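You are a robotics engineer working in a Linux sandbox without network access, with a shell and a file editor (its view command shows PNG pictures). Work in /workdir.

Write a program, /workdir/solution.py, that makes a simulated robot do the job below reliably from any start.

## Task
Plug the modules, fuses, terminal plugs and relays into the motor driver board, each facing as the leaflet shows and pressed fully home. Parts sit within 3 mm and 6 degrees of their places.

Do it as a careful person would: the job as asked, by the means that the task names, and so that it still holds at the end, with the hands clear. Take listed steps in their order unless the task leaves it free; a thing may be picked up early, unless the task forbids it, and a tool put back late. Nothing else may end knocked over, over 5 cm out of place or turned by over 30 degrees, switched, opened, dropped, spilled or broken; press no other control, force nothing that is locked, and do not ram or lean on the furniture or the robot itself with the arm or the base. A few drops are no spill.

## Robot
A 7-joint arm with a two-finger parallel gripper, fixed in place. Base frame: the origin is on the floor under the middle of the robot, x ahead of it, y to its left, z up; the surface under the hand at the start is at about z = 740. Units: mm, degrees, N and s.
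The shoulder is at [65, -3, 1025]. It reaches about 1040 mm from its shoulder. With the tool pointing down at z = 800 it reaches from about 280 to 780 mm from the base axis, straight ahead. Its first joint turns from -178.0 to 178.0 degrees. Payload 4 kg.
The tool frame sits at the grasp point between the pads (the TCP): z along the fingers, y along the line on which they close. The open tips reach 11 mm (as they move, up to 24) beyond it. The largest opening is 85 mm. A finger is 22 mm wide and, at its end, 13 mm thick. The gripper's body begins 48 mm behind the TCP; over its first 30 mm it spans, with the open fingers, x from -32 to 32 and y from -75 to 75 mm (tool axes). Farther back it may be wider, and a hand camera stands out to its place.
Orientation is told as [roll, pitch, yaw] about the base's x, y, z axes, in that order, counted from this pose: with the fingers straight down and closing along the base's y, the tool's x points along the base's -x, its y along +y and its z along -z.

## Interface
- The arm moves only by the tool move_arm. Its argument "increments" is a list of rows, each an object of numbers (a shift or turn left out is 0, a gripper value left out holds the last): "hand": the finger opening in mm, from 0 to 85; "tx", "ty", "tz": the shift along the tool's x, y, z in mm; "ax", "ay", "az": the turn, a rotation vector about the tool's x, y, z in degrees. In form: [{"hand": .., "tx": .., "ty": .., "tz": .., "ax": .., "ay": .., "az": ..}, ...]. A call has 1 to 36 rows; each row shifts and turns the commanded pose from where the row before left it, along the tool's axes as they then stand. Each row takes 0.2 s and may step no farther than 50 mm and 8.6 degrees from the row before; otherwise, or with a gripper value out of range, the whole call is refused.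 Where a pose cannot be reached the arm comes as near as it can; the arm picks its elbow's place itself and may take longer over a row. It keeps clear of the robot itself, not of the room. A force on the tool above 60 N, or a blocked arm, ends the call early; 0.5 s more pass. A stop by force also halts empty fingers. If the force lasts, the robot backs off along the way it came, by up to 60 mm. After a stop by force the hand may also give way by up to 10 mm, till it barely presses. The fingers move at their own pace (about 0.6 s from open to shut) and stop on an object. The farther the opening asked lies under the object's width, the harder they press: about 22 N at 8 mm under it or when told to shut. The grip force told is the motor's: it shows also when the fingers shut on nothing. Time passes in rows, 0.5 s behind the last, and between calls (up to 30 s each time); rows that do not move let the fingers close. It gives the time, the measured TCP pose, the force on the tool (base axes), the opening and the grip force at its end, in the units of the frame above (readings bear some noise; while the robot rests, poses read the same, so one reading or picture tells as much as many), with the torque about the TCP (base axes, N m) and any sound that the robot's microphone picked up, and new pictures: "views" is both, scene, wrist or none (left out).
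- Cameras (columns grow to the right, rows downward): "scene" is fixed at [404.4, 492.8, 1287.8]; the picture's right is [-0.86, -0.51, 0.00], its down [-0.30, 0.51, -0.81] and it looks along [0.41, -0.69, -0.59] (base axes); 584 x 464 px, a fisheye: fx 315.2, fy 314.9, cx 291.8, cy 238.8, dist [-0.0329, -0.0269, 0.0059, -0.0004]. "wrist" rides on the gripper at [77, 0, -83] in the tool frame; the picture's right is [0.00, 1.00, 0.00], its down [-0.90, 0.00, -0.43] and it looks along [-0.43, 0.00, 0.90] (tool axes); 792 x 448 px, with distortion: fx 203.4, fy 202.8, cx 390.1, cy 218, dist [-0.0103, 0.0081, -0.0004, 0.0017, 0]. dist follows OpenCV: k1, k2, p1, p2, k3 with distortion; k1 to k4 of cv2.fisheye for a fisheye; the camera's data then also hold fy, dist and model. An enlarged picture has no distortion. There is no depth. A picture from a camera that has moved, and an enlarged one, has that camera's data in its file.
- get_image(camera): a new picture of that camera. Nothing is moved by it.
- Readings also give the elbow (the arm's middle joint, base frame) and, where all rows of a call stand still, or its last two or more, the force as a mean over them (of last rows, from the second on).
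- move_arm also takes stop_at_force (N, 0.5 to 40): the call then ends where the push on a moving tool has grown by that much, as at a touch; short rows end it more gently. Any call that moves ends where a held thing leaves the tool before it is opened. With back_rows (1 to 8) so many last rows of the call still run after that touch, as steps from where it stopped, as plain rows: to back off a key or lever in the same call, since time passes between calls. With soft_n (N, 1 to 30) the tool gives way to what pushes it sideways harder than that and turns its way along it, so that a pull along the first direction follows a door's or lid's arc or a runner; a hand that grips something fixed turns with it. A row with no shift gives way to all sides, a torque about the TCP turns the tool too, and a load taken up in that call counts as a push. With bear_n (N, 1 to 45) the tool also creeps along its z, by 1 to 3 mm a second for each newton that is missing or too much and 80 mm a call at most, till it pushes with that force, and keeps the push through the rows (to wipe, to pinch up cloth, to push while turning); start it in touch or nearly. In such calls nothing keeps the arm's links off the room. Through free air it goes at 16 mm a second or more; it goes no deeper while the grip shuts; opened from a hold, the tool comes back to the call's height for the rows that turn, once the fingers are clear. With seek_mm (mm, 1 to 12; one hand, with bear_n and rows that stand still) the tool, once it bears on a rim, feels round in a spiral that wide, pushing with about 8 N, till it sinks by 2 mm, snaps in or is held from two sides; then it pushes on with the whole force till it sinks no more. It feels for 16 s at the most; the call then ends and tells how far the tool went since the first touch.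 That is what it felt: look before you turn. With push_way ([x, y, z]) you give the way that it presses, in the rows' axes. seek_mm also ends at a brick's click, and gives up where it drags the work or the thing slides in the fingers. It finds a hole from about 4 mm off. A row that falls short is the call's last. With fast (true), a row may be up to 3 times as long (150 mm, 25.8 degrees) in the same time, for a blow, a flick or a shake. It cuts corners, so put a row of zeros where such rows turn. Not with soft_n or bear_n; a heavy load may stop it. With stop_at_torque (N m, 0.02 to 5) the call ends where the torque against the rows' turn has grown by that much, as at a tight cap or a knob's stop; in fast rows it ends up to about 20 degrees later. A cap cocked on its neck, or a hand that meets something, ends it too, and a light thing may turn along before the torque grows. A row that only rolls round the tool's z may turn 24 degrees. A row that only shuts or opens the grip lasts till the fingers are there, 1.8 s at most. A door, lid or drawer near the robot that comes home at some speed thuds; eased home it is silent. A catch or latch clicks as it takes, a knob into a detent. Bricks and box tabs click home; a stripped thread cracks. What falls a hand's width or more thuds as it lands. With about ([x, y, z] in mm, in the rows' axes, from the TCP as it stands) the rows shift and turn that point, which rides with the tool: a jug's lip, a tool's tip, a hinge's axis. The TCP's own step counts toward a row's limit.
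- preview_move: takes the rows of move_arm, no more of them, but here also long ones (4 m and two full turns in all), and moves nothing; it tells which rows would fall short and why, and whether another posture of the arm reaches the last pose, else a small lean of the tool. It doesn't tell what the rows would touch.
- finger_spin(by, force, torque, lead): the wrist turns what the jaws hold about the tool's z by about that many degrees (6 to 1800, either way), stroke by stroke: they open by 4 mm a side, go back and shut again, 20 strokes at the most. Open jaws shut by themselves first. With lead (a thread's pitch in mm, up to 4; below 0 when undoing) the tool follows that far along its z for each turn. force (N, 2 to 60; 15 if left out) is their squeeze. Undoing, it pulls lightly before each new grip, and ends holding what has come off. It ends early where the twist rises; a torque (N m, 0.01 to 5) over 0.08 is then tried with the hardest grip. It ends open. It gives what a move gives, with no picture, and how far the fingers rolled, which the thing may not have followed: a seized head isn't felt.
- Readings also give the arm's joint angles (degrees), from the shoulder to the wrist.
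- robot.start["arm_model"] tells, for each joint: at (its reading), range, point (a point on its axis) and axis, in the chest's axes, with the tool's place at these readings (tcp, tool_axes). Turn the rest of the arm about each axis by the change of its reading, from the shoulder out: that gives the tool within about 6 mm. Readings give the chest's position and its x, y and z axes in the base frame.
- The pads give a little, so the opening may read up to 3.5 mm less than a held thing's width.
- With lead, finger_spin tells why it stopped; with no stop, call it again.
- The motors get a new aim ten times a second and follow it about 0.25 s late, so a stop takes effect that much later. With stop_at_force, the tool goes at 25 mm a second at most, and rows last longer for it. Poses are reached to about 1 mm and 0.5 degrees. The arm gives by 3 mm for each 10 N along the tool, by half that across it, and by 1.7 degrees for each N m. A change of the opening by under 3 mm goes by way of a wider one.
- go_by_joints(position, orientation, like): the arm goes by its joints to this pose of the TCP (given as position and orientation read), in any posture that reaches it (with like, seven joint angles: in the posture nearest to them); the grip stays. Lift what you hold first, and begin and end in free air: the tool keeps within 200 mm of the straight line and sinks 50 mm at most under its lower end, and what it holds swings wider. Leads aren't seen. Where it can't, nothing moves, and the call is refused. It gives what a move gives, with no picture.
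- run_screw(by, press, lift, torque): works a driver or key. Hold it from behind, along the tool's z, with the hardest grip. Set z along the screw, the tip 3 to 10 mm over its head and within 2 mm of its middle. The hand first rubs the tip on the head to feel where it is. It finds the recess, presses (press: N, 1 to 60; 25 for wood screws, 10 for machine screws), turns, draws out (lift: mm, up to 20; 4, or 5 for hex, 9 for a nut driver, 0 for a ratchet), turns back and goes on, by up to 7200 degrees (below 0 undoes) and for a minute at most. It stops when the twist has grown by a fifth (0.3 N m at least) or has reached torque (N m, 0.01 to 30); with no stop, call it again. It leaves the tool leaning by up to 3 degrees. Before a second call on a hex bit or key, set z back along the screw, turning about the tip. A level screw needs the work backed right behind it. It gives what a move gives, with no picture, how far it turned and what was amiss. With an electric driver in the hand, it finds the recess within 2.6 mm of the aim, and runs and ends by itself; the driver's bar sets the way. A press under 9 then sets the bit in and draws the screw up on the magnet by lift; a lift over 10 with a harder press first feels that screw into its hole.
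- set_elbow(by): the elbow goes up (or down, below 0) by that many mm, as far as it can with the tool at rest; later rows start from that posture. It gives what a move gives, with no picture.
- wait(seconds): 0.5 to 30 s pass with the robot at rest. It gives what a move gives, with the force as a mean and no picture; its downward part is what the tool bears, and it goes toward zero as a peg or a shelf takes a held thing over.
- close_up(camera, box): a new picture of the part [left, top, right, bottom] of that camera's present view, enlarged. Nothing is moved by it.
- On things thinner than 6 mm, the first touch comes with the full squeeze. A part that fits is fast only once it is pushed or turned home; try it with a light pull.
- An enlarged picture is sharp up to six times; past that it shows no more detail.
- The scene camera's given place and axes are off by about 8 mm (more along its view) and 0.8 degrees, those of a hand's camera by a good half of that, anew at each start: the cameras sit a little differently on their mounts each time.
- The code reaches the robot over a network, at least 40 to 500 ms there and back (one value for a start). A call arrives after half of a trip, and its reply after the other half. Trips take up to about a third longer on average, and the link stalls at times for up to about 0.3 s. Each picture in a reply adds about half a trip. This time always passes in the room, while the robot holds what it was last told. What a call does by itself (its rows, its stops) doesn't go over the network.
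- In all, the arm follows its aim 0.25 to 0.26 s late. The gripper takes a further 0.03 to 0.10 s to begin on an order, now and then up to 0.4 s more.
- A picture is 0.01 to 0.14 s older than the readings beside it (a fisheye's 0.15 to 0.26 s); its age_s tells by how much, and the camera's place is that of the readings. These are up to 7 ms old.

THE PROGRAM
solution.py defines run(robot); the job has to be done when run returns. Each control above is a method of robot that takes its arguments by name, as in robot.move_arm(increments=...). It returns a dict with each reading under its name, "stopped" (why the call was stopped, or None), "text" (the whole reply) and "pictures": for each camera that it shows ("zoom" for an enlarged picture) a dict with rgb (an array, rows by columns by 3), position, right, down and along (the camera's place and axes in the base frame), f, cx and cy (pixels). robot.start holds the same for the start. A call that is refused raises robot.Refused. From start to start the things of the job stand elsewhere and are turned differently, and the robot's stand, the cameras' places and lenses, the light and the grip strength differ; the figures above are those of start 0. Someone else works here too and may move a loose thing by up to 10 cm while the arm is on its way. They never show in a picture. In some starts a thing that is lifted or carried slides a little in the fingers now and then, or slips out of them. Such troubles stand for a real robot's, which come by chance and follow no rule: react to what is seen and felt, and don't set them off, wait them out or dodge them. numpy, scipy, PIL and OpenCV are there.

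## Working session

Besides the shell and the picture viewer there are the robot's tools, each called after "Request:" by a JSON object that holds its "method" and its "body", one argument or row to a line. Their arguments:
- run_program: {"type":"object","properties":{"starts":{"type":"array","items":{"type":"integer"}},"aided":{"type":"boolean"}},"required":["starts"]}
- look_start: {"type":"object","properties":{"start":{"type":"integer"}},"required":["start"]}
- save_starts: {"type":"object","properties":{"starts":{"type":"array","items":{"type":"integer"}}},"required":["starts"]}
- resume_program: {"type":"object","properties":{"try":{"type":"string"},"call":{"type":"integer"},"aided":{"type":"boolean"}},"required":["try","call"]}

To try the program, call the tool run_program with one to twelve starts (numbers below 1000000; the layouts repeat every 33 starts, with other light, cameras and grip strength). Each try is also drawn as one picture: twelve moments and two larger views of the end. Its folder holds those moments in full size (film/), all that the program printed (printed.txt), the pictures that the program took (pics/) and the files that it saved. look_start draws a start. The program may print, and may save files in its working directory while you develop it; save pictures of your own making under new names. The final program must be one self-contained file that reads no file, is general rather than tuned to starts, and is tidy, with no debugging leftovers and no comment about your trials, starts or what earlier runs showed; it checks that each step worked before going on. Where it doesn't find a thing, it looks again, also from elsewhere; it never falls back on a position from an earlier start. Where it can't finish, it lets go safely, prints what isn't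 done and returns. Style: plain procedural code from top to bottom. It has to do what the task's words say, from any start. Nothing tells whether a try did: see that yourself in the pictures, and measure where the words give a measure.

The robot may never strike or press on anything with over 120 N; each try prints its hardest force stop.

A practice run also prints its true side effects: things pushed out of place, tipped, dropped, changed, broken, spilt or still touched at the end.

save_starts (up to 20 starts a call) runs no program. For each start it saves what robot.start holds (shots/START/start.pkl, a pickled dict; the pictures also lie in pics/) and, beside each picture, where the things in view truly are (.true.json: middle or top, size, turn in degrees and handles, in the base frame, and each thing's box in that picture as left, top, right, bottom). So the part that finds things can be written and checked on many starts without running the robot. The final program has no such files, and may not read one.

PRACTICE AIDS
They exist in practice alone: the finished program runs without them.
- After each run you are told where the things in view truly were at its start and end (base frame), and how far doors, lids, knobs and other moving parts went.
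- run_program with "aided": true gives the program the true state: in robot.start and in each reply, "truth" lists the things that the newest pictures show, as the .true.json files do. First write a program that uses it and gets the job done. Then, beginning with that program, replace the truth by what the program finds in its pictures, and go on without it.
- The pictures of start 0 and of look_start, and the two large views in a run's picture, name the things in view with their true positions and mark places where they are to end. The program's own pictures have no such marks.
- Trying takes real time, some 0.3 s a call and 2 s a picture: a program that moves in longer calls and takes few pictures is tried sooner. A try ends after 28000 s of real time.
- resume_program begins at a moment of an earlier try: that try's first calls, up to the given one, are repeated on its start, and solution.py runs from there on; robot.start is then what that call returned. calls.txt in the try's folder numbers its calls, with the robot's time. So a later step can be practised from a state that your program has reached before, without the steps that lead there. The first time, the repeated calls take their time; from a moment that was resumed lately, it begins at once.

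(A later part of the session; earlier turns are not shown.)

```bash
cd /workdir; cat src/50_find*
```

```text
# ---------------------------------------------------------------------------------------------
# Finding the board, the leaflet and the parts
# ---------------------------------------------------------------------------------------------

ON_TABLE = np.diag([0.0, 0, 1, 1, 1, 0])  # the twists that keep a thing flat on the table
SIGHT_ANGLE = 12  # between the tool's axis and the line of sight to what is looked at
PART_COLOURS = sorted({COLOUR[kind.colour] for kind in KINDS.values()})


def aimed(heading, slant, point, distance, roll=0):
    """Tool poses in which the camera sees a point from a distance, clear of the fingers.

    The line of sight leans by `slant` towards `heading` (the top of the picture), by `roll` aside.
    """
    axes = turn("z", heading + 180) @ turn("y", slant) @ turn("x", roll) @ TOOL_DOWN
    eyes = point - distance * axes[..., 2]
    axes = axes @ turn("y", SIGHT_ANGLE)
    return make_pose(axes, eyes - axes @ job.mount[:3, 3])


def bearing_of(point):
    x, y, _ = point - job.shoulder
    return np.degrees(np.arctan2(y, x))


def survey():
    """Pictures of the whole table from high above, from other points of view each time."""
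    stations = [(bearing, 430, 0) for bearing in (58, 7, -44)]
    stations += [(bearing, 740, 17) for bearing in (-30, -5, 20, 45)]
    swing, lean = np.sin(2 * job.surveys), 6 * (job.surveys % 3)
    job.surveys += 1
    rise = max(job.table + 350 - job.aim[2, 3], 0) * (job.leaflet is None)
    slide(shifted(job.aim, rise * UP), 30)
    views = []
    for bearing, radius, slant in stations[::1 if bearing_of(job.tool[:3, 3]) > 0 else -1]:
        point = job.shoulder + radius * turn("z", bearing + 9 * swing)[:, 0]
        point[2] = job.table
        pose = aimed(bearing + 30 * swing, slant + lean, point, 450 + 2 * slant)
        try:
            travel(pose, 85)
        except Setback:
            continue
        views.append(look(point, 480))
    return views


def commonest_colour(views):
    """The colour that most of the pictures' pixels have."""
    pixels = np.vstack([view.rgb[::6, ::6].reshape(-1, 3) for view in views])
    logs = np.log(pixels + 8)
    hues = logs[:, [0, 2]] - logs[:, [1]]
    alike = np.ones(len(pixels), bool)
    for radius in (0.15, 0.08, 0.05):
        alike = np.linalg.norm(hues - np.median(hues[alike], axis=0), axis=1) < radius
    return np.median(pixels[alike], axis=0)


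def grid(length, width, spacing):
    """Points that fill a rectangle round the origin."""
    xs, ys = (np.linspace(-size / 2, size / 2, int(size / spacing) + 2) for size in (length, width))
    return np.array([(x, y, 0) for x in xs for y in ys])


def rim(length, width, spacing):
    return edge_points(np.array([box(0, 0, length, width, 0, 0)]), spacing)[0]


def fit_standing(marks, views, height):
    """The pose of a large thing that faces the robot more or less.

    A mark is some of its points, a colour (None for any but the table's), and +1 if the points
    have that colour or -1 if they don't.
    """
    layers = []
    for view in views:
        tone = tones(cv2.resize(view.rgb, None, fx=0.5, fy=0.5, interpolation=cv2.INTER_AREA))
        table = likeness(tone, COLOUR["table"])
        lens = np.diag([view.focal / 2, view.focal / 2, 1])
        lens[:2, 2] = (view.centre + 0.5) / 2 + 0.5
        for points, colour, sign in marks:
            values = 2 - table if colour is None else likeness(tone, COLOUR[colour]) - table - 1
            values = cv2.GaussianBlur(np.clip(values, -1, 1), (0, 0), 1)
            layers.append((lens @ inverse(view.camera)[:3], points, np.pad(sign * values, 1)))

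    def score(poses):
        total = np.zeros(len(poses))
        for projection, points, values in layers:
            matrix = projection @ poses
            image = np.swapaxes(matrix[:, :, :3] @ points.T + matrix[:, :, 3:], 1, 2)
            total += lookup(values, image[..., :2] / np.maximum(image[..., 2:], 1)).sum(1)
        return total

    positions = job.random.uniform([380, -350, height], [950, 450, height], (6000, 3))
    poses = make_pose(turn("z", job.random.uniform(-140, -40, len(positions))), positions)
    stages = [(150, 5, 8, 30), (50, 8, 3, 10), (10, 20, 0.8, 3)]
    return climb(score, poses, np.zeros(3), stages, ON_TABLE)[0][0]


def find_board(views):
    marks = [(np.r_[grid(260, 160, 30), rim(274, 174, 15)], "board", 1),
             (rim(286, 186, 15), "board", -1)]
    for low, high in FIXTURE.boxes[:2]:
        centre, (length, width, _) = np.r_[(low + high)[:2] / 2, high[2]], high - low
        marks += [(centre + rim(length - 10, width - 10, 20), "tray", 1),
                  (centre + rim(length + 10, width + 10, 20), "tray", -1)]
    return fit_standing(marks, views, job.table + BOARD_HEIGHT)


def find_leaflet(views):
    sheet = make_pose(turn("x", 90 - LEAFLET_LEAN)) @ make_pose(position=[0, LEAFLET_LENGTH / 2, 0])
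    inner, outer = (rim(LEAFLET_WIDTH + grow, LEAFLET_LENGTH + grow, 10) for grow in (-8, 14))
    face = grid(LEAFLET_WIDTH - 30, LEAFLET_LENGTH - 30, 45)
    marks = [(place(sheet, inner[inner[:, 1] < 60]), "white", 1), (place(sheet, face), None, 1),
             (place(sheet, outer[outer[:, 1] < 60]), None, -1)]
    return fit_standing(marks, views, job.table)


@lru_cache(maxsize=None)
def printed_outlines():
    """Points on the outlines that are printed round the sockets, and the lines' directions."""
    boxes = [box(x, y, *SOCKETS[KINDS[name].socket][3:], 0, 0) for _, name, x, y in PLACES]
    points, _, along = edge_points(np.array(boxes), 2.5)
    return points, along


def outlines_in_view(view, board):
    points = place(board, printed_outlines()[0])
    sockets = FIXTURE.boxes[-len(PLACES):] + [[-0.6, -0.6, 0], [0.6, 0.6, 0]]
    blockers = [(board, sockets), (view.tool, finger_boxes(view.opening, view.opening))]
    return inside(view, project(view, points), 10) & ~hidden(blockers, view.camera[:3, 3], points)


def apparent_board(view):
    """The board's pose as this one view shows it."""
    red = np.log(view.rgb[..., 0] + 20)
    lines = np.minimum(cv2.morphologyEx(red, cv2.MORPH_TOPHAT, np.ones((7, 7), np.uint8)), 0.6)
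    lines = cv2.GaussianBlur(lines, (0, 0), 1.8) - cv2.GaussianBlur(lines, (0, 0), 6)
    points = printed_outlines()[0][outlines_in_view(view, job.board)][::2]

    def score(poses):
        return lookup(lines, project(view, place_many(poses, points))).sum(1)

    twists = job.random.normal(size=(8000, 6)) * [0, 0, 0.01, 7, 7, 7]
    return climb(score, twisted(job.board, np.zeros(3), twists), np.zeros(3),
                 [(60, 8, 0.5, 2), (10, 20, 0.3, 0.7)])[0][0]


def match_outlines(view, board, reach):
    """The outline points that show in a view, their pixels and the lines' normals there."""
    seen = outlines_in_view(view, board)
    points, along = (values[seen] for values in printed_outlines())
    pixels, normals = image_normals(view, place(board, points), along @ board[:3, :3].T)
    lines = profiles(np.ascontiguousarray(view.rgb[..., 0]), pixels, normals, reach + 3)
    offsets, merit = best_peaks(lines[:, 3:-3], lines[:, 3:-3] - (lines[:, 6:] + lines[:, :-6]) / 2)
    clear = merit > 8
    return points[clear], (pixels + offsets[:, None] * normals)[clear], normals[clear]


def calibrate(views, boards, height=None):
    """Fit the camera's mount and the board's pose to the print; gives the share that agrees.

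    `boards` is where the board seems to be in each view, `height` its height if that is known.
    """
    def board_pose(values):
        return twisted(job.board, np.zeros(3), np.r_[0, 0, values[6:10]])

    def misses(values, matches):
        jitters = values[10:].reshape(-1, 3)
        errors = []
        for view, jitter, (points, pixels, normals) in zip(views, jitters, matches):
            camera = shifted(mounted(view.told, values[:6]), jitter)
            seen = project(view, place(board_pose(values), points), camera)
            errors.append(((seen - pixels) * normals).sum(1))
        return errors

    def residuals(values, matches):
        off_level = 0 if height is None else board_pose(values)[2, 3] - height
        errors = np.concatenate(misses(values, matches))
        return np.r_[errors / (1 + (errors / tolerance) ** 2) ** 0.25, 6 * values[10:], 9 * off_level]

    values = np.r_[job.mount_error, np.zeros(4 + 3 * len(views))]
    for reach, tolerance in ((4, 2.0), (3, 0.6), (3, 0.4)):
        matches = [match_outlines(view, board, reach) for view, board in zip(views, boards)]
        scales = np.r_[[0.01] * 3, [1] * 3, 0.01, np.ones(len(values) - 7)]
        values = least_squares(residuals, values, x_scale=scales, args=(matches,), max_nfev=25).x
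        for view in views:
            view.camera = mounted(view.told, values[:6])
        boards = [shifted(board_pose(values), -jitter) for jitter in values[10:].reshape(-1, 3)]
    shares = [np.mean(abs(errors) < 1) for errors in misses(values, matches)]
    job.mount_error, job.board = values[:6], board_pose(values)
    job.table = job.board[2, 3] - BOARD_HEIGHT
    return np.array(shares)


def view_poses(point, distance):
    """Free poses from which the camera sees a point, their directions of view and their costs."""
    heading, slant, roll = np.array(list(itertools.product(
        range(-135, 136, 15), range(-45, 46, 15), range(-40, 41, 20))), float).T
    poses = aimed(bearing_of(point) + heading, slant, point, distance, roll)
    directions = unit(point - (poses @ job.mount)[:, :3, 3])
    angles, strain = posture(poses)
    lowest = place_many(poses, corners(finger_boxes(85, 85)).reshape(-1, 3))[..., 2].min(1)
    usable = np.isfinite(strain) & (directions[:, 2] < -0.55) & (lowest > job.table + 52)
    usable[usable] = room_around(poses[usable], [85], surroundings(), 20) > 14
    poses, directions, angles, strain = (values[usable] for values in (poses, directions, angles, strain))
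    costs = strain + abs(angles - job.reading["joint angles"]).max(1) / 60
    for body_pose, boxes in surroundings()[1:]:
        for aside in np.r_[np.eye(3), -np.eye(3)[:2]] * 7:
            origin = place(inverse(body_pose), point + aside)
            if not ((origin > boxes[:, 0]) & (origin < boxes[:, 1])).all(1).any():
                costs += 0.7 * (cast(boxes, origin, -directions @ body_pose[:3, :3])[0] < distance)
    return poses, directions, costs


def look_anew(point, span, earlier, distance=190, wish=None):
    """A view of a point from another direction than the earlier ones, if possible along `wish`."""
    poses, directions, costs = (np.concatenate(values) for values in zip(
        view_poses(point, distance), view_poses(point, distance + 70)))
    costs += 1.5 * (np.linalg.norm((poses @ job.mount)[:, :3, 3] - point, axis=1) > distance + 30)
    for view in earlier:
        cosines = directions @ unit(point - view.camera[:3, 3])
        costs += np.maximum(58 - np.degrees(np.arccos(np.clip(cosines, -1, 1))), 0) / 8
    if wish is not None:
        costs -= 4 * directions @ wish
    for choice in np.argsort(costs)[:40:5]:
        try:
            travel(poses[choice], 85)
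        except Setback:
            continue
        return look(point, span)
    raise Setback("it can't be seen from near by")


def board_views(round_):
    """Views of the board from all round."""
    views = []
    for x, heading, slant in ((-50, -110, -28), (-50, -70, 30), (50, -25, 14), (0, 10, -18),
                              (50, 70, 30), (50, 110, -28)):
        point = place(job.board, np.array([x, 0.0, 0]))
        try:
            travel(aimed(heading + 15 * round_, slant - 5 * round_, point, 215))
        except Setback:
            continue
        views.append(look(point, 150))
    return views


def sightings(views, threshold=1.0):
    """Patches in the views that no known thing explains: their place and their colours' areas."""
    found = []
    for view in views:
        paint_backdrop(view)
        scale = pixels_per_mm(view, on_level(view, np.array([[396.0, 224.0]]), job.table)[0])
        maps = evidence(view, PART_COLOURS, 2.5 * scale)
        stack = np.array([maps[colour] for colour in PART_COLOURS])
        mask = cv2.GaussianBlur(stack.max(0), (0, 0), 1.6 * scale) > threshold
        count, labels = cv2.connectedComponents(mask.astype(np.uint8))
        for label in range(1, count):
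            rows, columns = np.nonzero(labels == label)
            centre = np.array([[columns.mean(), rows.mean()]])
            point = on_level(view, centre, job.table + 9)[0]
            cell = pixels_per_mm(view, point) ** -2
            radius = np.linalg.norm((point - job.shoulder)[:2])
            if 25 < len(rows) * cell < 3500 and 150 < radius < 950 and on_table(point):
                values = stack[:, rows, columns]
                areas = ((values > values.max(0) - 1) & (values > threshold)).sum(1) * cell
                found.append((point, areas))
    spots = []
    for point, areas in sorted(found, key=lambda patch: -patch[1].sum()):
        near = [spot for spot in spots if np.linalg.norm(spot.points[0] - point) < 24]
        if near:
            near[0].points.append(point)
            near[0].areas = near[0].areas + areas
        else:
            spots.append(SimpleNamespace(points=[point], areas=areas))
    for spot in spots:
        spot.point = np.mean(spot.points, axis=0)
        pixels = [project(view, spot.point) for view in views]
        chances = sum(inside(view, pixel, 4) and lookup(view.backdrop, pixel) != ANY_COLOUR
                      for view, pixel in zip(views, pixels))
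        spot.areas = dict(zip(PART_COLOURS, spot.areas / len(spot.points)))
        spot.share = len(spot.points) / max(chances, len(spot.points))
    return spots


def on_table(point):
    """Whether a point lies on the stretch of the table round the board."""
    x, y, _ = place(inverse(job.board), point)
    return abs(x) < 590 and -350 < y < 420


def free_spots(near, but=None, taken=()):
    """Points on the table within easy reach, the roomiest and nearest first."""
    points = grid(400, 1000, 20) + [500, job.board[1, 3], job.table]
    radii = np.linalg.norm((points - job.shoulder)[:, :2], axis=1)
    points = points[(radii > 380) & (radii < 620)]
    bodies = surroundings(but)[1:]
    bodies += [(make_pose(position=point), np.array([box(0, 0, 50, 50, 0, 9)])) for point in taken]
    gaps = clearance(make_pose(position=points), np.array([box(0, 0, 1, 1, 0, 40)]), bodies, 90)
    return points[np.argsort(np.linalg.norm(points - near, axis=1) - 12 * gaps)]


def feel_table(taken):
    """The table's height, from a light touch of the shut fingers away from the taken points."""
    for spot in free_spots(job.tool[:3, 3], taken=taken)[:40:15]:
        touch = make_pose(turn("z", bearing_of(spot) + 180) @ TOOL_DOWN, spot + tip_reach(0) * UP)
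        travel(shifted(touch, 60 * UP), 0)
        touched = (feel(shifted(touch, 6 * UP), 3, stride=5)
                   or feel(shifted(touch, -6 * UP), 3, stride=0.7))
        height = job.tool[2, 3] - tip_reach(0)
        slide(shifted(touch, 60 * UP))
        if touched and abs(height - job.table) < 3:
            return height
    return job.table


def set_up():
    """Find the board and the leaflet and calibrate the camera; gives the views of the table."""
    for round_ in range(3):
        job.table, job.mount_error = TABLE_GUESS, np.zeros(6)
        views = survey()
        if len(views) < 3:
            continue
        job.table_colour = commonest_colour(views)
        job.board, job.leaflet = find_board(views), find_leaflet(views)
        close = board_views(round_)
        if len(close) < 4 or calibrate(close, [apparent_board(view) for view in close]).min() < 0.7:
            continue
        for view in views:
            view.camera = mounted(view.told, job.mount_error)
        job.leaflet = find_leaflet(views)
        height = feel_table([spot.point for spot in sightings(views)])
        calibrate(close, [job.board] * len(close), height + BOARD_HEIGHT)
        return views
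    raise Setback("the board wasn't found")


def missing():
    """The names of the parts that aren't accounted for, with their numbers."""
    return NEEDED - Counter(part.name for part in job.loose + job.fitted)


def resemblance(name, spot):
    """How much a patch looks like a kind of part; 0 is the most."""
    kind = KINDS[name]
    own = spot.areas[COLOUR[kind.colour]]
    if kind.colour == "black":
        own = max(own, spot.areas[COLOUR["grey"]])
    foreign = max(spot.areas[COLOUR[colour]] for colour in ("orange", "red", "purple", "green")
                  if colour != kind.colour and (colour, kind.colour) != ("orange", "brown"))
    return np.log(spot.share) - abs(np.log((own + 10) / kind.area)) - foreign / 200


def identify(views, point):
    """The kind and pose of the part that the views show at a point; None if they show none."""
    spots = [spot for view in views[-2:] for spot in sightings([view], 0.5)
             if np.linalg.norm(spot.point - point) < 32]
    colours = {KINDS[name].colour for name in KINDS for spot in spots if resemblance(name, spot) > -2}
    fits = {}
    for name in [name for name in KINDS if KINDS[name].colour in colours]:
        guesses = []
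        if name == "wide plug":  # either end of it looks like the narrow plug
            guesses = fits["narrow plug"].pose @ make_pose(position=[[-5.06, 0, 0], [5.06, 0, 0]])
        fit = fits[name] = search_pose(name, views, point, 7, guesses)
        known = [part_body(part) for part in job.loose + job.fitted]
        fit.overlaps = clearance(fit.pose[None], KINDS[name].grips, known)[0] < -2
        fit.floats = clearance(fit.pose[None], KINDS[name].solid, surroundings())[0] > 4
    return max((fit for fit in fits.values() if fit.match > 0.5 and not fit.overlaps),
               key=lambda fit: fit.merit - 300 * fit.floats, default=None)


def face_hidden(fit):
    """Whether a display lies on its face, so that no view can tell which way round it is."""
    return fit.name == "display module" and fit.pose[2, 2] < -0.7


def inspect(point):
    """Look closely at a point and note the part that lies there; tells whether there is one."""
    views, wish = [], None
    for count in range(1, 5):
        try:
            views.append(look_anew(point, 80, views, wish=wish))
        except Setback:
            return False
        if count == 1:
            continue
        fit = identify(views[-3:], point)
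        if fit is None:
            return False
        sure = fit.agreement > 0.5 and (fit.lead > CLEAR_LEAD or face_hidden(fit)) and not fit.floats
        if sure or (count == 4 and fit.agreement > 0.38):
            job.loose.append(SimpleNamespace(name=fit.name, pose=fit.pose, tried=[],
                                             lead=fit.lead, confirmed=False))
            return True
        if fit.agreement < 0.25 and count == 3:
            return False
        point, wish = middle_of(fit), -fit.pose[:3, 2] if fit.agreement > 0.38 else None
    return False


def follow_up(views, threshold, least):
    """Inspect the patches in the views that look most like the missing parts, the nearest first."""
    spots, tried = sightings(views, threshold), Counter()
    while True:
        chosen = []
        for name, count in missing().items():
            ranked = sorted(spots, key=lambda spot: -resemblance(name, spot))[:count]
            chosen += [(name, spot) for spot in ranked
                       if resemblance(name, spot) > least and tried[name] < 6]
        if not chosen:
            return
        name, spot = min(chosen, key=lambda pair: np.linalg.norm(pair[1].point - job.tool[:3, 3]))
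        known = len(job.loose)
        if inspect(spot.point) and name in missing() and job.loose[-1].name != name:
            if np.linalg.norm(middle_of(job.loose[-1]) - spot.point) > 14:
                inspect(spot.point)
        tried[name] += len(job.loose) == known
        spots = [other for other in spots if other is not spot and all(
            np.linalg.norm(middle_of(part) - other.point) > 16 for part in job.loose[known:])]


def search_for(name, near=None):
    """Look for a missing part: where it was last, then round there, then all over the table.

    If more parts of a kind are noted than there are, one is mistaken; they are all found anew.
    """
    if near is not None:
        point = np.r_[near[:2], near[2] - above_ground(near) + 8]
        views = []
        for span in (200, 300, 420):
            try:
                views.append(look_anew(point, span, views, distance=0.4 * span + 150, wish=-UP))
            except Setback:
                continue
            follow_up(views, 1.0, -1.5)
            if name not in missing():
                return
        if inspect(point) and name not in missing():
            return
    for round_ in range(3):
        counts = Counter(part.name for part in job.loose + job.fitted)
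        job.loose = [part for part in job.loose if counts[part.name] <= NEEDED[part.name]]
        follow_up(survey(), 0.5 if round_ else 1.0, -2.5 - round_)
        if name not in missing():
            return
```

```bash
cd /workdir; cat src/10_models*; cat src/20_geo*
```

```text
"""Plug the modules, fuses, terminal plugs and relays into the motor driver board.

The hand camera surveys the table and is calibrated on the board's print. Each part is then
located by fitting a box model to close views, gripped (and set down and gripped anew if it
lies awkwardly), measured in the fingers, felt into its socket, pressed home and inspected.
Units are mm, degrees and N. A pose is a 4 x 4 matrix in the robot's base frame.
"""
import itertools
from collections import Counter
from functools import lru_cache
from types import SimpleNamespace

import cv2
import numpy as np
from scipy.optimize import least_squares
from scipy.spatial import ConvexHull
from scipy.spatial.transform import Rotation

job = SimpleNamespace()  # the robot, its last readings and what is known of the table

# ---------------------------------------------------------------------------------------------
# What the things look like
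# ---------------------------------------------------------------------------------------------

# Colours relative to the table top, in log units: mean (brightness, red - green, blue - green),
# spread of these three, and how the last two follow the brightness.
COLOURS = {
    "table": (-0.08, 0.00, 0.00, 0.22, 0.020, 0.025, -0.04, 0.04),
    "tray": (-0.78, -0.09, 0.19, 0.22, 0.025, 0.030, -0.02, 0.04),
    "socket": (-1.00, -0.08, 0.17, 0.33, 0.040, 0.040, 0.00, 0.05),
    "board": (-0.85, -0.69, -0.13, 0.28, 0.170, 0.060, 0.64, 0.26),
    "plate": (-0.15, -0.09, 0.16, 0.32, 0.035, 0.030, 0.01, 0.08),
    "black": (-1.28, -0.04, 0.11, 0.33, 0.045, 0.075, -0.04, 0.10),
    "white": (0.27, -0.06, 0.12, 0.23, 0.025, 0.030, -0.04, 0.07),
    "orange": (-0.60, 0.43, -0.68, 0.35, 0.075, 0.230, -0.10, 0.28),
    "brown": (-0.44, 0.28, -0.40, 0.32, 0.065, 0.140, -0.10, 0.24),
    "red": (-0.61, 0.98, 0.07, 0.33, 0.250, 0.060, -0.44, 0.15),
    "grey": (-0.22, -0.08, 0.18, 0.32, 0.025, 0.030, -0.04, 0.07),
    "purple": (-1.00, 0.50, 1.00, 0.45, 0.170, 0.250, -0.14, -0.16),
    "green": (-0.64, -0.70, -0.34, 0.36, 0.140, 0.070, -0.05, 0.14),
    "gold": (-0.95, 0.14, -0.37, 0.45, 0.090, 0.250, -0.07, 0.04),
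    "steel": (-0.10, -0.06, 0.12, 0.45, 0.055, 0.055, -0.04, 0.08),
}
COLOUR = {name: index for index, name in enumerate(COLOURS)}
ANY_COLOUR = len(COLOURS)


def box(x, y, length, width, low, high):
    """The lowest and the highest corner of a box that is centred on (x, y)."""
    return [[x - length / 2, y - width / 2, low], [x + length / 2, y + width / 2, high]]


def corners(boxes):
    picks = np.array(list(itertools.product((0, 1), repeat=3)))
    return boxes[..., picks, np.arange(3)]


def model(pieces):
    """A model from (box, colour, edge radius) pieces; a radius of None marks unreliable edges."""
    boxes = np.array([piece[0] for piece in pieces], float)
    return SimpleNamespace(
        boxes=boxes,
        colours=np.array([COLOUR[piece[1]] for piece in pieces]),
        radii=np.array([np.nan if piece[2] is None else piece[2] for piece in pieces]),
        middle=(boxes[:, 0].min(0) + boxes[:, 1].max(0)) / 2)


def part_kind(sign, socket, grips, others, pieces, symmetric=False, press=None):
    """A kind of part. Its origin is where it meets the socket's top, its axes are the board's.

    Its sign is a colour and about how much of it shows from afar. The fingers may close on the
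    `grips` boxes; with the `others` they make up its solid shape. `press` is the opening with
    which the fingertips press it home and the height at which they meet it.
    """
    kind = model(pieces)
    (kind.colour, kind.area), kind.socket, kind.symmetric = sign, socket, symmetric
    kind.grips = np.array(grips, float)
    kind.solid = np.array(grips + others, float)
    kind.hull = corners(kind.solid).reshape(-1, 3)
    kind.pin_length = -kind.solid[:, 0, 2].min()
    kind.press = press or (0, kind.solid[:, 1, 2].max())
    return kind


def headers(count, spacing, height):
    """The solid pin rows and the visible pieces of a module's two pin headers."""
    rows = [box(0, y, count * 2.54 - 1.9, 0.64, -6, 0) for y in (-spacing, spacing)]
    pieces = [(box(0, y, count * 2.54, 2.5, 0, height), "black", 0) for y in (-spacing, spacing)]
    pieces += [(box((i - (count - 1) / 2) * 2.54, y, 0.64, 0.64, -6, 0), "gold", None)
               for y in (-spacing, spacing) for i in range(count)]
    return rows, pieces


def processor():
    rows, pieces = headers(15, 7.62, 2.4)
    pieces += [(box(0, 0, 45, 18, 2.4, 3.8), "white", 0),
               (box(19, 0, 8.9, 7.7, 3.8, 7.75), "grey", 0.4),
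               (box(-17.5, 0, 5.6, 7.2, 3.8, 6.4), "black", 0.3),
               (box(-8, 0, 3.3, 5.7, 3.8, 5.9), "red", 0.3),
               (box(3, 0, 7.5, 2.5, 3.8, 4.8), "black", None),
               (box(3, 0, 2.5, 7.5, 3.8, 4.8), "black", None),
               (box(3, 0, 5, 5, 3.8, 4.8), "black", None)]
    return part_kind(("white", 730), "processor", [box(0, 0, 45, 18, 0, 4)],
                     rows + [box(19, 0, 7, 7.7, 4, 7.8), box(-13, 0, 14, 7, 4, 6.3)], pieces,
                     press=(10, 3.8))


DIGITS = np.array([(x, 0, 11.55) for x in (-18.6, -6.87, 4.87, 16.6)])
DOT = np.array([5.55, -6.7, 0])  # from the middle of a digit; only the dots show the facing


def display():
    rows, pieces = headers(6, 7.62, 3)
    body = box(0, 0, 49.9, 18.9, 3, 11.5)
    pieces.append((body, "black", 0))
    for x in DIGITS[:, 0]:
        pieces += [(box(x, y, 5, 1.3, 11.5, 11.55), "white", 0) for y in (-6.6, 0, 6.6)]
        pieces += [(box(x + dx, y, 1.3, 5, 11.5, 11.55), "white", 0)
                   for dx in (-3.3, 3.3) for y in (-3.3, 3.3)]
        pieces.append((box(x + DOT[0], DOT[1], 1.6, 1.6, 11.5, 11.55), "white", None))
    return part_kind(("black", 600), "display", [body], rows + [box(0, 0, 15.2, 17.7, 0, 3)], pieces)


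def driver():
    rows, pieces = headers(8, 6.35, 2.4)
    heat_sink = box(2.5, 0, 11.5, 9.5, 4, 16.3)
    pieces += [(box(0, 0, 20.3, 15.35, 2.4, 4), "purple", 0), (heat_sink, "purple", 0),
               (box(-7, 0, 3.3, 3.3, 4, 5.4), "white", None)]
    return part_kind(("purple", 330), "driver", [heat_sink, box(0, 0, 20.3, 15.35, 0, 4)], rows,
                     pieces)


def fuse(colour):
    pieces = [(box(0, 0, 18.35, 3.85, 0, 10.2), colour, 0.4),
              (box(0, 0, 18.95, 5.1, 10.2, 12.3), colour, 0.4)]
    pieces += [(box(x, 0, 5.1, 0.8, -6.4, 0), "steel", 0) for x in (-4.65, 4.65)]
    return part_kind((colour, 265), "fuse", [box(0, 0, 18.7, 4, 0, 12.3)],
                     [box(0, 0, 18.7, 5.1, 10.2, 12.3), box(0, 0, 14.4, 0.8, -6.5, 0)],
                     pieces, symmetric=True)


def plug(ways, socket):
    body = box(0, -2.05, ways * 5.06, 13.9, 0, 11.95)
    shank = box(0, 0, ways * 5.08 - 0.85, 6.55, -8, 0)
    pieces = [(body, "green", 0.7), (shank, "green", 0.2)]
    for x in (np.arange(ways) - (ways - 1) / 2) * 5.08:
        pieces += [(box(x, -9, 3.2, 0.2, 3, 8), "black", 0),
                   (box(x, -0.8, 2.5, 2.5, 11.95, 12.2), "steel", None)]
    return part_kind(("green", 113 * ways), socket, [body], [shank], pieces)


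def relay():
    pieces = [(box(0, 0, 21.35, 27.75, 3.55, 34.9), "orange", 0.9),
              (box(0, 0, 21.25, 27.7, 0, 3.55), "black", 0),
              (box(0, 9, 18.1, 6.8, 34.9, 34.92), "white", 0)]
    pieces += [(box(x, y, 3.9, 0.8, -7, 0), "steel", 0)
               for x, y in ((-5.6, -8), (0, -8), (5.6, -8), (-2.8, 8), (2.8, 8))]
    return part_kind(("orange", 800), "relay", [box(0, 0, 21.5, 27.8, 0, 35)],
                     [box(0, -8, 15, 0.8, -7, 0), box(0, 8, 9.5, 0.8, -7, 0)], pieces)


KINDS = {
    "processor module": processor(), "display module": display(), "stepper driver": driver(),
    "grey fuse": fuse("grey"), "brown fuse": fuse("brown"), "red fuse": fuse("red"),
    "narrow plug": plug(2, "narrow"), "wide plug": plug(4, "wide"), "relay": relay(),
}

# The board's frame: origin in the middle of its top face, x along its print, y towards the relays.
# The places are in the order of the leaflet's steps.
PLACES = [
    ("PROCESSOR", "processor module", 55, -4), ("DISPLAY", "display module", 55, 56),
    ("DRIVER 1", "stepper driver", -105, -4), ("DRIVER 2", "stepper driver", -55, -4),
    ("DRIVER 3", "stepper driver", -5, -4),
    ("FUSE 2 A", "grey fuse", 115, 56), ("FUSE 5 A", "brown fuse", 115, -4),
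    ("FUSE 10 A", "red fuse", 115, -58),
    ("MOTOR 1", "wide plug", -105, -58), ("MOTOR 2", "wide plug", -55, -58),
    ("MOTOR 3", "wide plug", -5, -58), ("12 V IN", "narrow plug", 55, -58),
    ("RELAY 1", "relay", -105, 56), ("RELAY 2", "relay", -55, 56), ("RELAY 3", "relay", -5, 56),
]
NEEDED = Counter(name for _, name, _, _ in PLACES)
# Length, width and height of each socket, then length and width of the outline printed round it.
SOCKETS = {
    "processor": (42.55, 20.5, 8.5, 46.14, 24.14), "display": (20, 20.5, 8.5, 23.7, 24.13),
    "driver": (24.5, 18, 8.5, 28.16, 21.8), "fuse": (22, 8, 11, 25.56, 11.73),
    "wide": (24.5, 11.5, 11, 28.12, 15.3), "narrow": (14.5, 11.5, 11, 18.1, 15.3),
    "relay": (24, 30, 12, 27.67, 33.9),
}
# The empty holders on the two trays beside the board.
HOLDERS = [
    ("relay", -315, 55), ("driver", -270, 55), ("processor", -210, 55), ("driver", -315, 0),
    ("fuse", -270, 0), ("relay", -225, 0), ("fuse", -315, -55), ("wide", -270, -55),
    ("narrow", -225, -55), ("display", 235, 55), ("relay", 310, 55), ("driver", 220, 0),
    ("wide", 310, 0), ("wide", 220, -55), ("fuse", 285, -55),
]
BOARD_HEIGHT = 13.6
TABLE_GUESS = 740.0
TALLEST_PART = 45  # over the table; the hand travels above this, in case a part has been moved


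def fixture():
    """The board on its base plate with the trays beside it, lowest pieces first."""
    low, deck = -BOARD_HEIGHT, 4 - BOARD_HEIGHT
    pieces = [(box(-270, 0, 190, 170, low, deck), "tray", None),
              (box(265, 0, 160, 170, low, deck), "tray", None),
              (box(0, 0, 310, 192, low, deck), "plate", None),
              (box(0, 0, 280, 180, -1.6, 0), "board", None)]
    pieces += [(box(x, y, 7, 7, deck, deck + 0.5), "steel", None)
               for x in (-358.5, -181, 191, 338.5) for y in (-79, 79)]
    pieces += [(box(x, y, *SOCKETS[socket][:2], deck, deck + 10.2), "socket", None)
               for socket, x, y in HOLDERS]
    pieces += [(box(x, 22, 7, 7, 0, 6.5), "steel", None) for x in (-130, -80, -30)]
    for _, name, x, y in PLACES:
        length, width, height = SOCKETS[KINDS[name].socket][:3]
        colour = "green" if KINDS[name].colour == "green" else "socket"
        pieces.append((box(x, y, length, width, 0, height), colour, None))
    return model(pieces)


FIXTURE = fixture()

# The leaflet's frame: origin in the middle of its foot edge, y to its back.
LEAFLET_WIDTH, LEAFLET_LENGTH, LEAFLET_LEAN, LEAFLET_DEPTH = 420, 297, 27, 193

# The hand, in tool axes; the fingers come on top of these boxes.
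FINGER_WIDTH, FINGER_THICKNESS, FINGER_LENGTH = 22, 13, 38
TAPER = 5  # how much thinner a finger is at its very tip
HAND = np.array([
    box(0, 0, 26, 152, -96, -31), box(0, 0, 64, 88, -96, -48), box(0, 0, 80, 80, -340, -78),
    box(-41, 0, 28, 38, -120, -82), box(63, 0, 50, 34, -120, -80), box(93, 0, 10, 34, -112, -90),
    box(60, 0, 44, 90, -160, -130)], float)

CAMERA_PLACE = np.array([77.0, 0, -83])

# The arm: upper arm, forearm and wrist-to-TCP lengths, and the joint angles that it may take.
UPPER_ARM, FOREARM, WRIST = 420.8, 314.4, 309.5
JOINT_LIMITS = np.array([170, 120, 170, 141, 78, 113, 166])


# ---------------------------------------------------------------------------------------------
# Poses, rays, collisions and reach
# ---------------------------------------------------------------------------------------------

UP = np.array([0.0, 0.0, 1.0])
TOOL_DOWN = np.diag([-1.0, 1.0, -1.0])


def turn(axis, degrees):
    """The rotation matrix (or stack of them) about the x, y or z axis."""
    vector = np.radians(np.asarray(degrees, float))[..., None] * np.eye(3)["xyz".index(axis)]
    return Rotation.from_rotvec(vector).as_matrix()


def make_pose(axes=np.eye(3), position=(0, 0, 0)):
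    axes, position = np.asarray(axes, float), np.asarray(position, float)
    pose = np.zeros(np.broadcast_shapes(axes.shape[:-2], position.shape[:-1]) + (4, 4))
    pose[..., :3, :3], pose[..., :3, 3], pose[..., 3, 3] = axes, position, 1
    return pose


def inverse(pose):
    axes = np.swapaxes(pose[..., :3, :3], -1, -2)
    return make_pose(axes, -(axes @ pose[..., :3, 3:])[..., 0])


def shifted(pose, offset):
    return make_pose(pose[..., :3, :3], pose[..., :3, 3] + offset)


def place(pose, points):
    """Points given in a pose's frame, in the base frame."""
    return points @ pose[:3, :3].T + pose[:3, 3]


def place_many(poses, points):
    return points @ np.swapaxes(poses[:, :3, :3], 1, 2) + poses[:, None, :3, 3]


def twisted(pose, pivot, twist):
    """A pose turned about its own point `pivot` by twist[:3] (radians), then shifted by twist[3:]."""
    axes = Rotation.from_rotvec(twist[..., :3]).as_matrix() @ pose[..., :3, :3]
    return make_pose(axes, pose[..., :3, 3] + (pose[..., :3, :3] - axes) @ pivot + twist[..., 3:])


def difference(pose, other, pivot=np.zeros(3)):
    """The twist that takes `pose` to `other`."""
    rotation = Rotation.from_matrix(other[:3, :3] @ pose[:3, :3].T).as_rotvec()
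    return np.r_[rotation, place(other, pivot) - place(pose, pivot)]


def apart(pose, other, pivot=np.zeros(3)):
    """The distance and the angle between two poses."""
    twist = difference(pose, other, pivot)
    return np.linalg.norm(twist[3:]), np.degrees(np.linalg.norm(twist[:3]))


def unit(vectors):
    return vectors / np.maximum(np.linalg.norm(vectors, axis=-1, keepdims=True), 1e-9)


def levelled(pose, pivot, down):
    """A pose tipped about its own point `pivot` until its own direction `down` points down."""
    axis = np.cross(pose[:3, :3] @ down, -UP)
    angle = np.arctan2(np.linalg.norm(axis), -(pose[:3, :3] @ down)[2])
    return twisted(pose, pivot, np.r_[unit(axis + [1e-7, 0, 0]) * angle, 0, 0, 0])


def cast(boxes, origin, rays):
    """Where rays first meet the boxes: distance in ray lengths, box (-1 for none), face axis."""
    steps = (1 / np.where(abs(rays) < 1e-9, 1e-9, rays)).astype(np.float32)
    origin = np.broadcast_to(origin, rays.shape).astype(np.float32)
    boxes = boxes.astype(np.float32)
    entries, leave = [], np.inf
    for axis in range(3):
        low = (boxes[:, 0, axis] - origin[:, axis, None]) * steps[:, axis, None]
        high = (boxes[:, 1, axis] - origin[:, axis, None]) * steps[:, axis, None]
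        entries.append(np.minimum(low, high))
        leave = np.minimum(leave, np.maximum(low, high))
    enter = np.maximum(np.maximum(entries[0], entries[1]), entries[2])
    enter[(enter > leave) | (leave < 0)] = np.inf
    rows, first = np.arange(len(rays)), enter.argmin(1)
    distance = enter[rows, first]
    face = np.argmax([entry[rows, first] for entry in entries], axis=0)
    return distance, np.where(np.isfinite(distance), first, -1), face


def hidden(bodies, eye, points):
    """Which points lie behind one of the (pose, boxes) bodies, seen from `eye`."""
    behind = np.zeros(len(points), bool)
    for pose, boxes in bodies:
        back = inverse(pose)
        origin = place(back, eye)
        rays = place(back, points) - origin
        behind |= (1 - cast(boxes, origin, rays)[0]) * np.linalg.norm(rays, axis=1) > 0.8
    return behind


def oriented(poses, boxes):
    """Centres, axes and half sizes of boxes (B, or P x B) at P poses, as flat arrays."""
    poses = poses.reshape(-1, 4, 4)
    boxes = np.broadcast_to(boxes, (len(poses),) + boxes.shape[-3:])
    centres = np.einsum("pij,pbj->pbi", poses[:, :3, :3], boxes.mean(2)) + poses[:, None, :3, 3]
    halves = (boxes[:, :, 1] - boxes[:, :, 0]) / 2
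    axes = np.repeat(poses[:, :3, :3], boxes.shape[1], axis=0)
    return centres.reshape(-1, 3), axes, halves.reshape(-1, 3)


def clearance(poses, boxes, bodies, enough=6.0):
    """For each pose, the least gap (up to `enough`) between its boxes and the (pose, boxes) bodies."""
    centres, axes, halves = oriented(poses, boxes)
    extents = np.einsum("nij,nj->ni", abs(axes), halves) + enough
    low, high = (centres - extents).T.copy(), (centres + extents).T.copy()
    lowest, highest = low.min(1, initial=np.inf), high.max(1, initial=-np.inf)
    gaps = np.full(len(centres), float(enough))
    following, last = [1, 2, 0], [2, 0, 1]
    for body in bodies:
        for centre, frame, half in zip(*oriented(*body)):
            start, end = centre - abs(frame) @ half, centre + abs(frame) @ half
            if (start > highest).any() or (end < lowest).any():
                continue
            near = np.flatnonzero(((low < end[:, None]) & (high > start[:, None])).all(0))
            if not len(near):
                continue
            own = halves[near]
            cos = np.swapaxes(axes[near], 1, 2) @ frame
            size = abs(cos)
            offset = np.einsum("nji,nj->ni", axes[near], centre - centres[near])
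            own_faces = abs(offset) - own - size @ half
            its_faces = (abs(np.einsum("nij,ni->nj", cos, offset)) - half
                         - np.einsum("nij,ni->nj", size, own))
            crossings = (abs(offset[:, last, None] * cos[:, following]
                             - offset[:, following, None] * cos[:, last])
                         - own[:, following, None] * size[:, last]
                         - own[:, last, None] * size[:, following]
                         - half[following] * size[:, :, last] - half[last] * size[:, :, following])
            sines = np.sqrt(np.maximum(1 - cos ** 2, 1e-9))
            crossings = np.where(sines > 0.1, crossings / sines, -np.inf)
            gap = np.max([own_faces.max(1), its_faces.max(1), crossings.max((1, 2))], axis=0)
            gaps[near] = np.minimum(gaps[near], gap)
    return gaps.reshape(-1, boxes.shape[-3]).min(1)


def tip_reach(opening):
    """How far the fingertips stand beyond the TCP; they swing out as the fingers shut."""
    return 24 - 57.15 + np.sqrt(57.15 ** 2 - (np.asarray(opening) / 2 - 5) ** 2)


def finger_boxes(inner, outer):
    """The room that the two fingers take between two openings (arrays give one pair for each)."""
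    inner, outer = np.broadcast_arrays(np.asarray(inner, float), np.asarray(outer, float))
    side = np.full(inner.shape, FINGER_WIDTH / 2)
    back, tip = tip_reach(outer) - FINGER_LENGTH, tip_reach(inner)
    near, far = inner / 2, outer / 2 + FINGER_THICKNESS
    boxes = np.array([[[-side, near, back], [side, far, tip]],
                      [[-side, -far, back], [side, -near, tip]]])
    return np.moveaxis(boxes, (0, 1, 2), (-3, -2, -1))


def hand_boxes(opening):
    """The hand behind its fingers."""
    knuckles = box(0, 0, 38, opening + 64, -48, tip_reach(opening) - 34)
    return np.r_[[knuckles], HAND]


def joint_angles(poses, roll):
    """Joint angles for TCP poses with the upper arm rolled by `roll`, and which are within limits."""
    axes = poses[:, :3, :3]
    roll = np.broadcast_to(np.asarray(roll, float), len(poses))
    wrist = poses[:, :3, 3] - WRIST * axes[:, :, 2] - job.shoulder
    cosine = ((wrist ** 2).sum(1) - UPPER_ARM ** 2 - FOREARM ** 2) / (2 * UPPER_ARM * FOREARM)
    elbow = np.degrees(np.arccos(np.clip(cosine, -1, 1)))
    forearm = turn("z", -roll) @ turn("y", elbow)
    arm = UPPER_ARM * UP + FOREARM * forearm[:, :, 2]
    spare = wrist[:, 0] ** 2 + wrist[:, 1] ** 2 - arm[:, 1] ** 2
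    radius = np.sqrt(np.maximum(spare, 1))
    pan = np.degrees(np.arctan2(wrist[:, 1], wrist[:, 0]) - np.arctan2(arm[:, 1], radius))
    lift = np.degrees(np.arctan2(radius, wrist[:, 2]) - np.arctan2(arm[:, 0], arm[:, 2]))
    rest = np.swapaxes(turn("z", pan) @ turn("y", lift) @ forearm, 1, 2) @ axes @ turn("z", 180)
    bend = np.where(rest[:, 0, 2] < 0, -1, 1)  # the wrist bends either way rather than wind up
    angles = np.c_[pan, lift, roll, elbow,
                   -np.degrees(np.arctan2(bend * rest[:, 1, 2], bend * rest[:, 0, 2])),
                   bend * np.degrees(np.arccos(np.clip(rest[:, 2, 2], -1, 1))),
                   -np.degrees(np.arctan2(bend * rest[:, 2, 1], -bend * rest[:, 2, 0]))]
    return angles, (abs(angles) < JOINT_LIMITS).all(1) & (elbow > 18) & (spare > 130 ** 2)


def posture(poses):
    """The easiest joint angles for each TCP pose, and their strain (infinite if out of reach)."""
    best, strain = np.zeros((len(poses), 7)), np.full(len(poses), np.inf)
    for roll in (0, 15, -15, 35, -35, 55, -55):
        todo = np.flatnonzero(strain > abs(roll) / 35)
        if not len(todo):
            break
        angles, fine = joint_angles(poses[todo], roll)
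        room = np.c_[JOINT_LIMITS - abs(angles), angles[:, 3] - 18].min(1)
        cost = abs(roll) / 35 + (angles[:, 4] / 80) ** 2 + np.clip(1 - room / 12, 0, 1)
        cost[~fine] = np.inf
        better = cost < strain[todo]
        best[todo[better]], strain[todo[better]] = angles[better], cost[better]
    return best, strain


@lru_cache(maxsize=None)
def rests(name):
    """The ways in which a part can lie: its direction that points down, and the tip it takes to fall."""
    kind = KINDS[name]
    volumes = np.prod(kind.solid[:, 1] - kind.solid[:, 0], axis=1)
    weight = volumes @ kind.solid.mean(1) / volumes.sum()
    found = []
    for plane in np.unique(ConvexHull(kind.hull).equations.round(6), axis=0):
        down, across = plane[:3], np.linalg.svd(plane[None, :3])[2][1:]
        feet = kind.hull[abs(kind.hull @ down + plane[3]) < 0.01]
        margin = -ConvexHull((feet - weight) @ across.T).equations[:, 2].max()
        if margin > 0:
            found.append((down, np.degrees(np.arctan2(margin, -plane[3] - weight @ down))))
    return found


def twins(name, pose):
    """The poses in which a part is the same as at this one."""
    return [pose, pose @ make_pose(turn("z", 180))] if KINDS[name].symmetric else [pose]


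def rest_of(name, pose):
    """The number of the way to lie that is nearest to a pose."""
    return int(np.argmin([pose[2, :3] @ down for down, _ in rests(name)]))


@lru_cache(maxsize=None)
def relief():
    """The fixture's height over the table in millimetre cells, with the board in the middle."""
    heights = np.zeros((241, 801), np.float32)
    for low, high in FIXTURE.boxes:
        left, near, right, far = np.round(np.r_[low[:2] + [401, 121], high[:2] + [400, 120]]).astype(int)
        heights[near:far, left:right] = high[2] + BOARD_HEIGHT
    return heights


def lookup(image, pixels):
    """The image's values at the nearest pixels."""
    columns = np.clip(pixels[..., 0] + 0.5, 0, image.shape[1] - 1).astype(int)
    rows = np.clip(pixels[..., 1] + 0.5, 0, image.shape[0] - 1).astype(int)
    return image[rows, columns]


def above_ground(points):
    """How high points are over the table or the fixture."""
    cells = place(inverse(job.board), points)[..., :2] + [400, 120]
    return points[..., 2] - job.table - lookup(relief(), cells)


def table_body(raised=0):
    return make_pose(), np.array([box(600, 0, 1600, 2400, job.table - 100, job.table + raised)])


def leaflet_bodies():
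    """The leaning sheet and the stand behind it."""
    sheet = box(0, 6, LEAFLET_WIDTH + 8, 20, 0, LEAFLET_LENGTH + 4)
    stand = box(0, LEAFLET_DEPTH / 2, LEAFLET_WIDTH + 8, LEAFLET_DEPTH + 4, 0, 5)
    return [(job.leaflet @ make_pose(turn("x", -LEAFLET_LEAN)), np.array([sheet])),
            (job.leaflet, np.array([stand]))]


def part_body(part):
    return part.pose, KINDS[part.name].solid


def middle_of(part):
    return place(part.pose, KINDS[part.name].middle)


def surroundings(but=None):
    """All that the hand must keep clear of, as (pose, boxes) bodies."""
    bodies = [table_body()]
    if job.board is not None:
        bodies.append((job.board, FIXTURE.boxes))
    if job.leaflet is not None:
        bodies += leaflet_bodies()
    return bodies + [part_body(part) for part in job.loose + job.fitted if part is not but]
```

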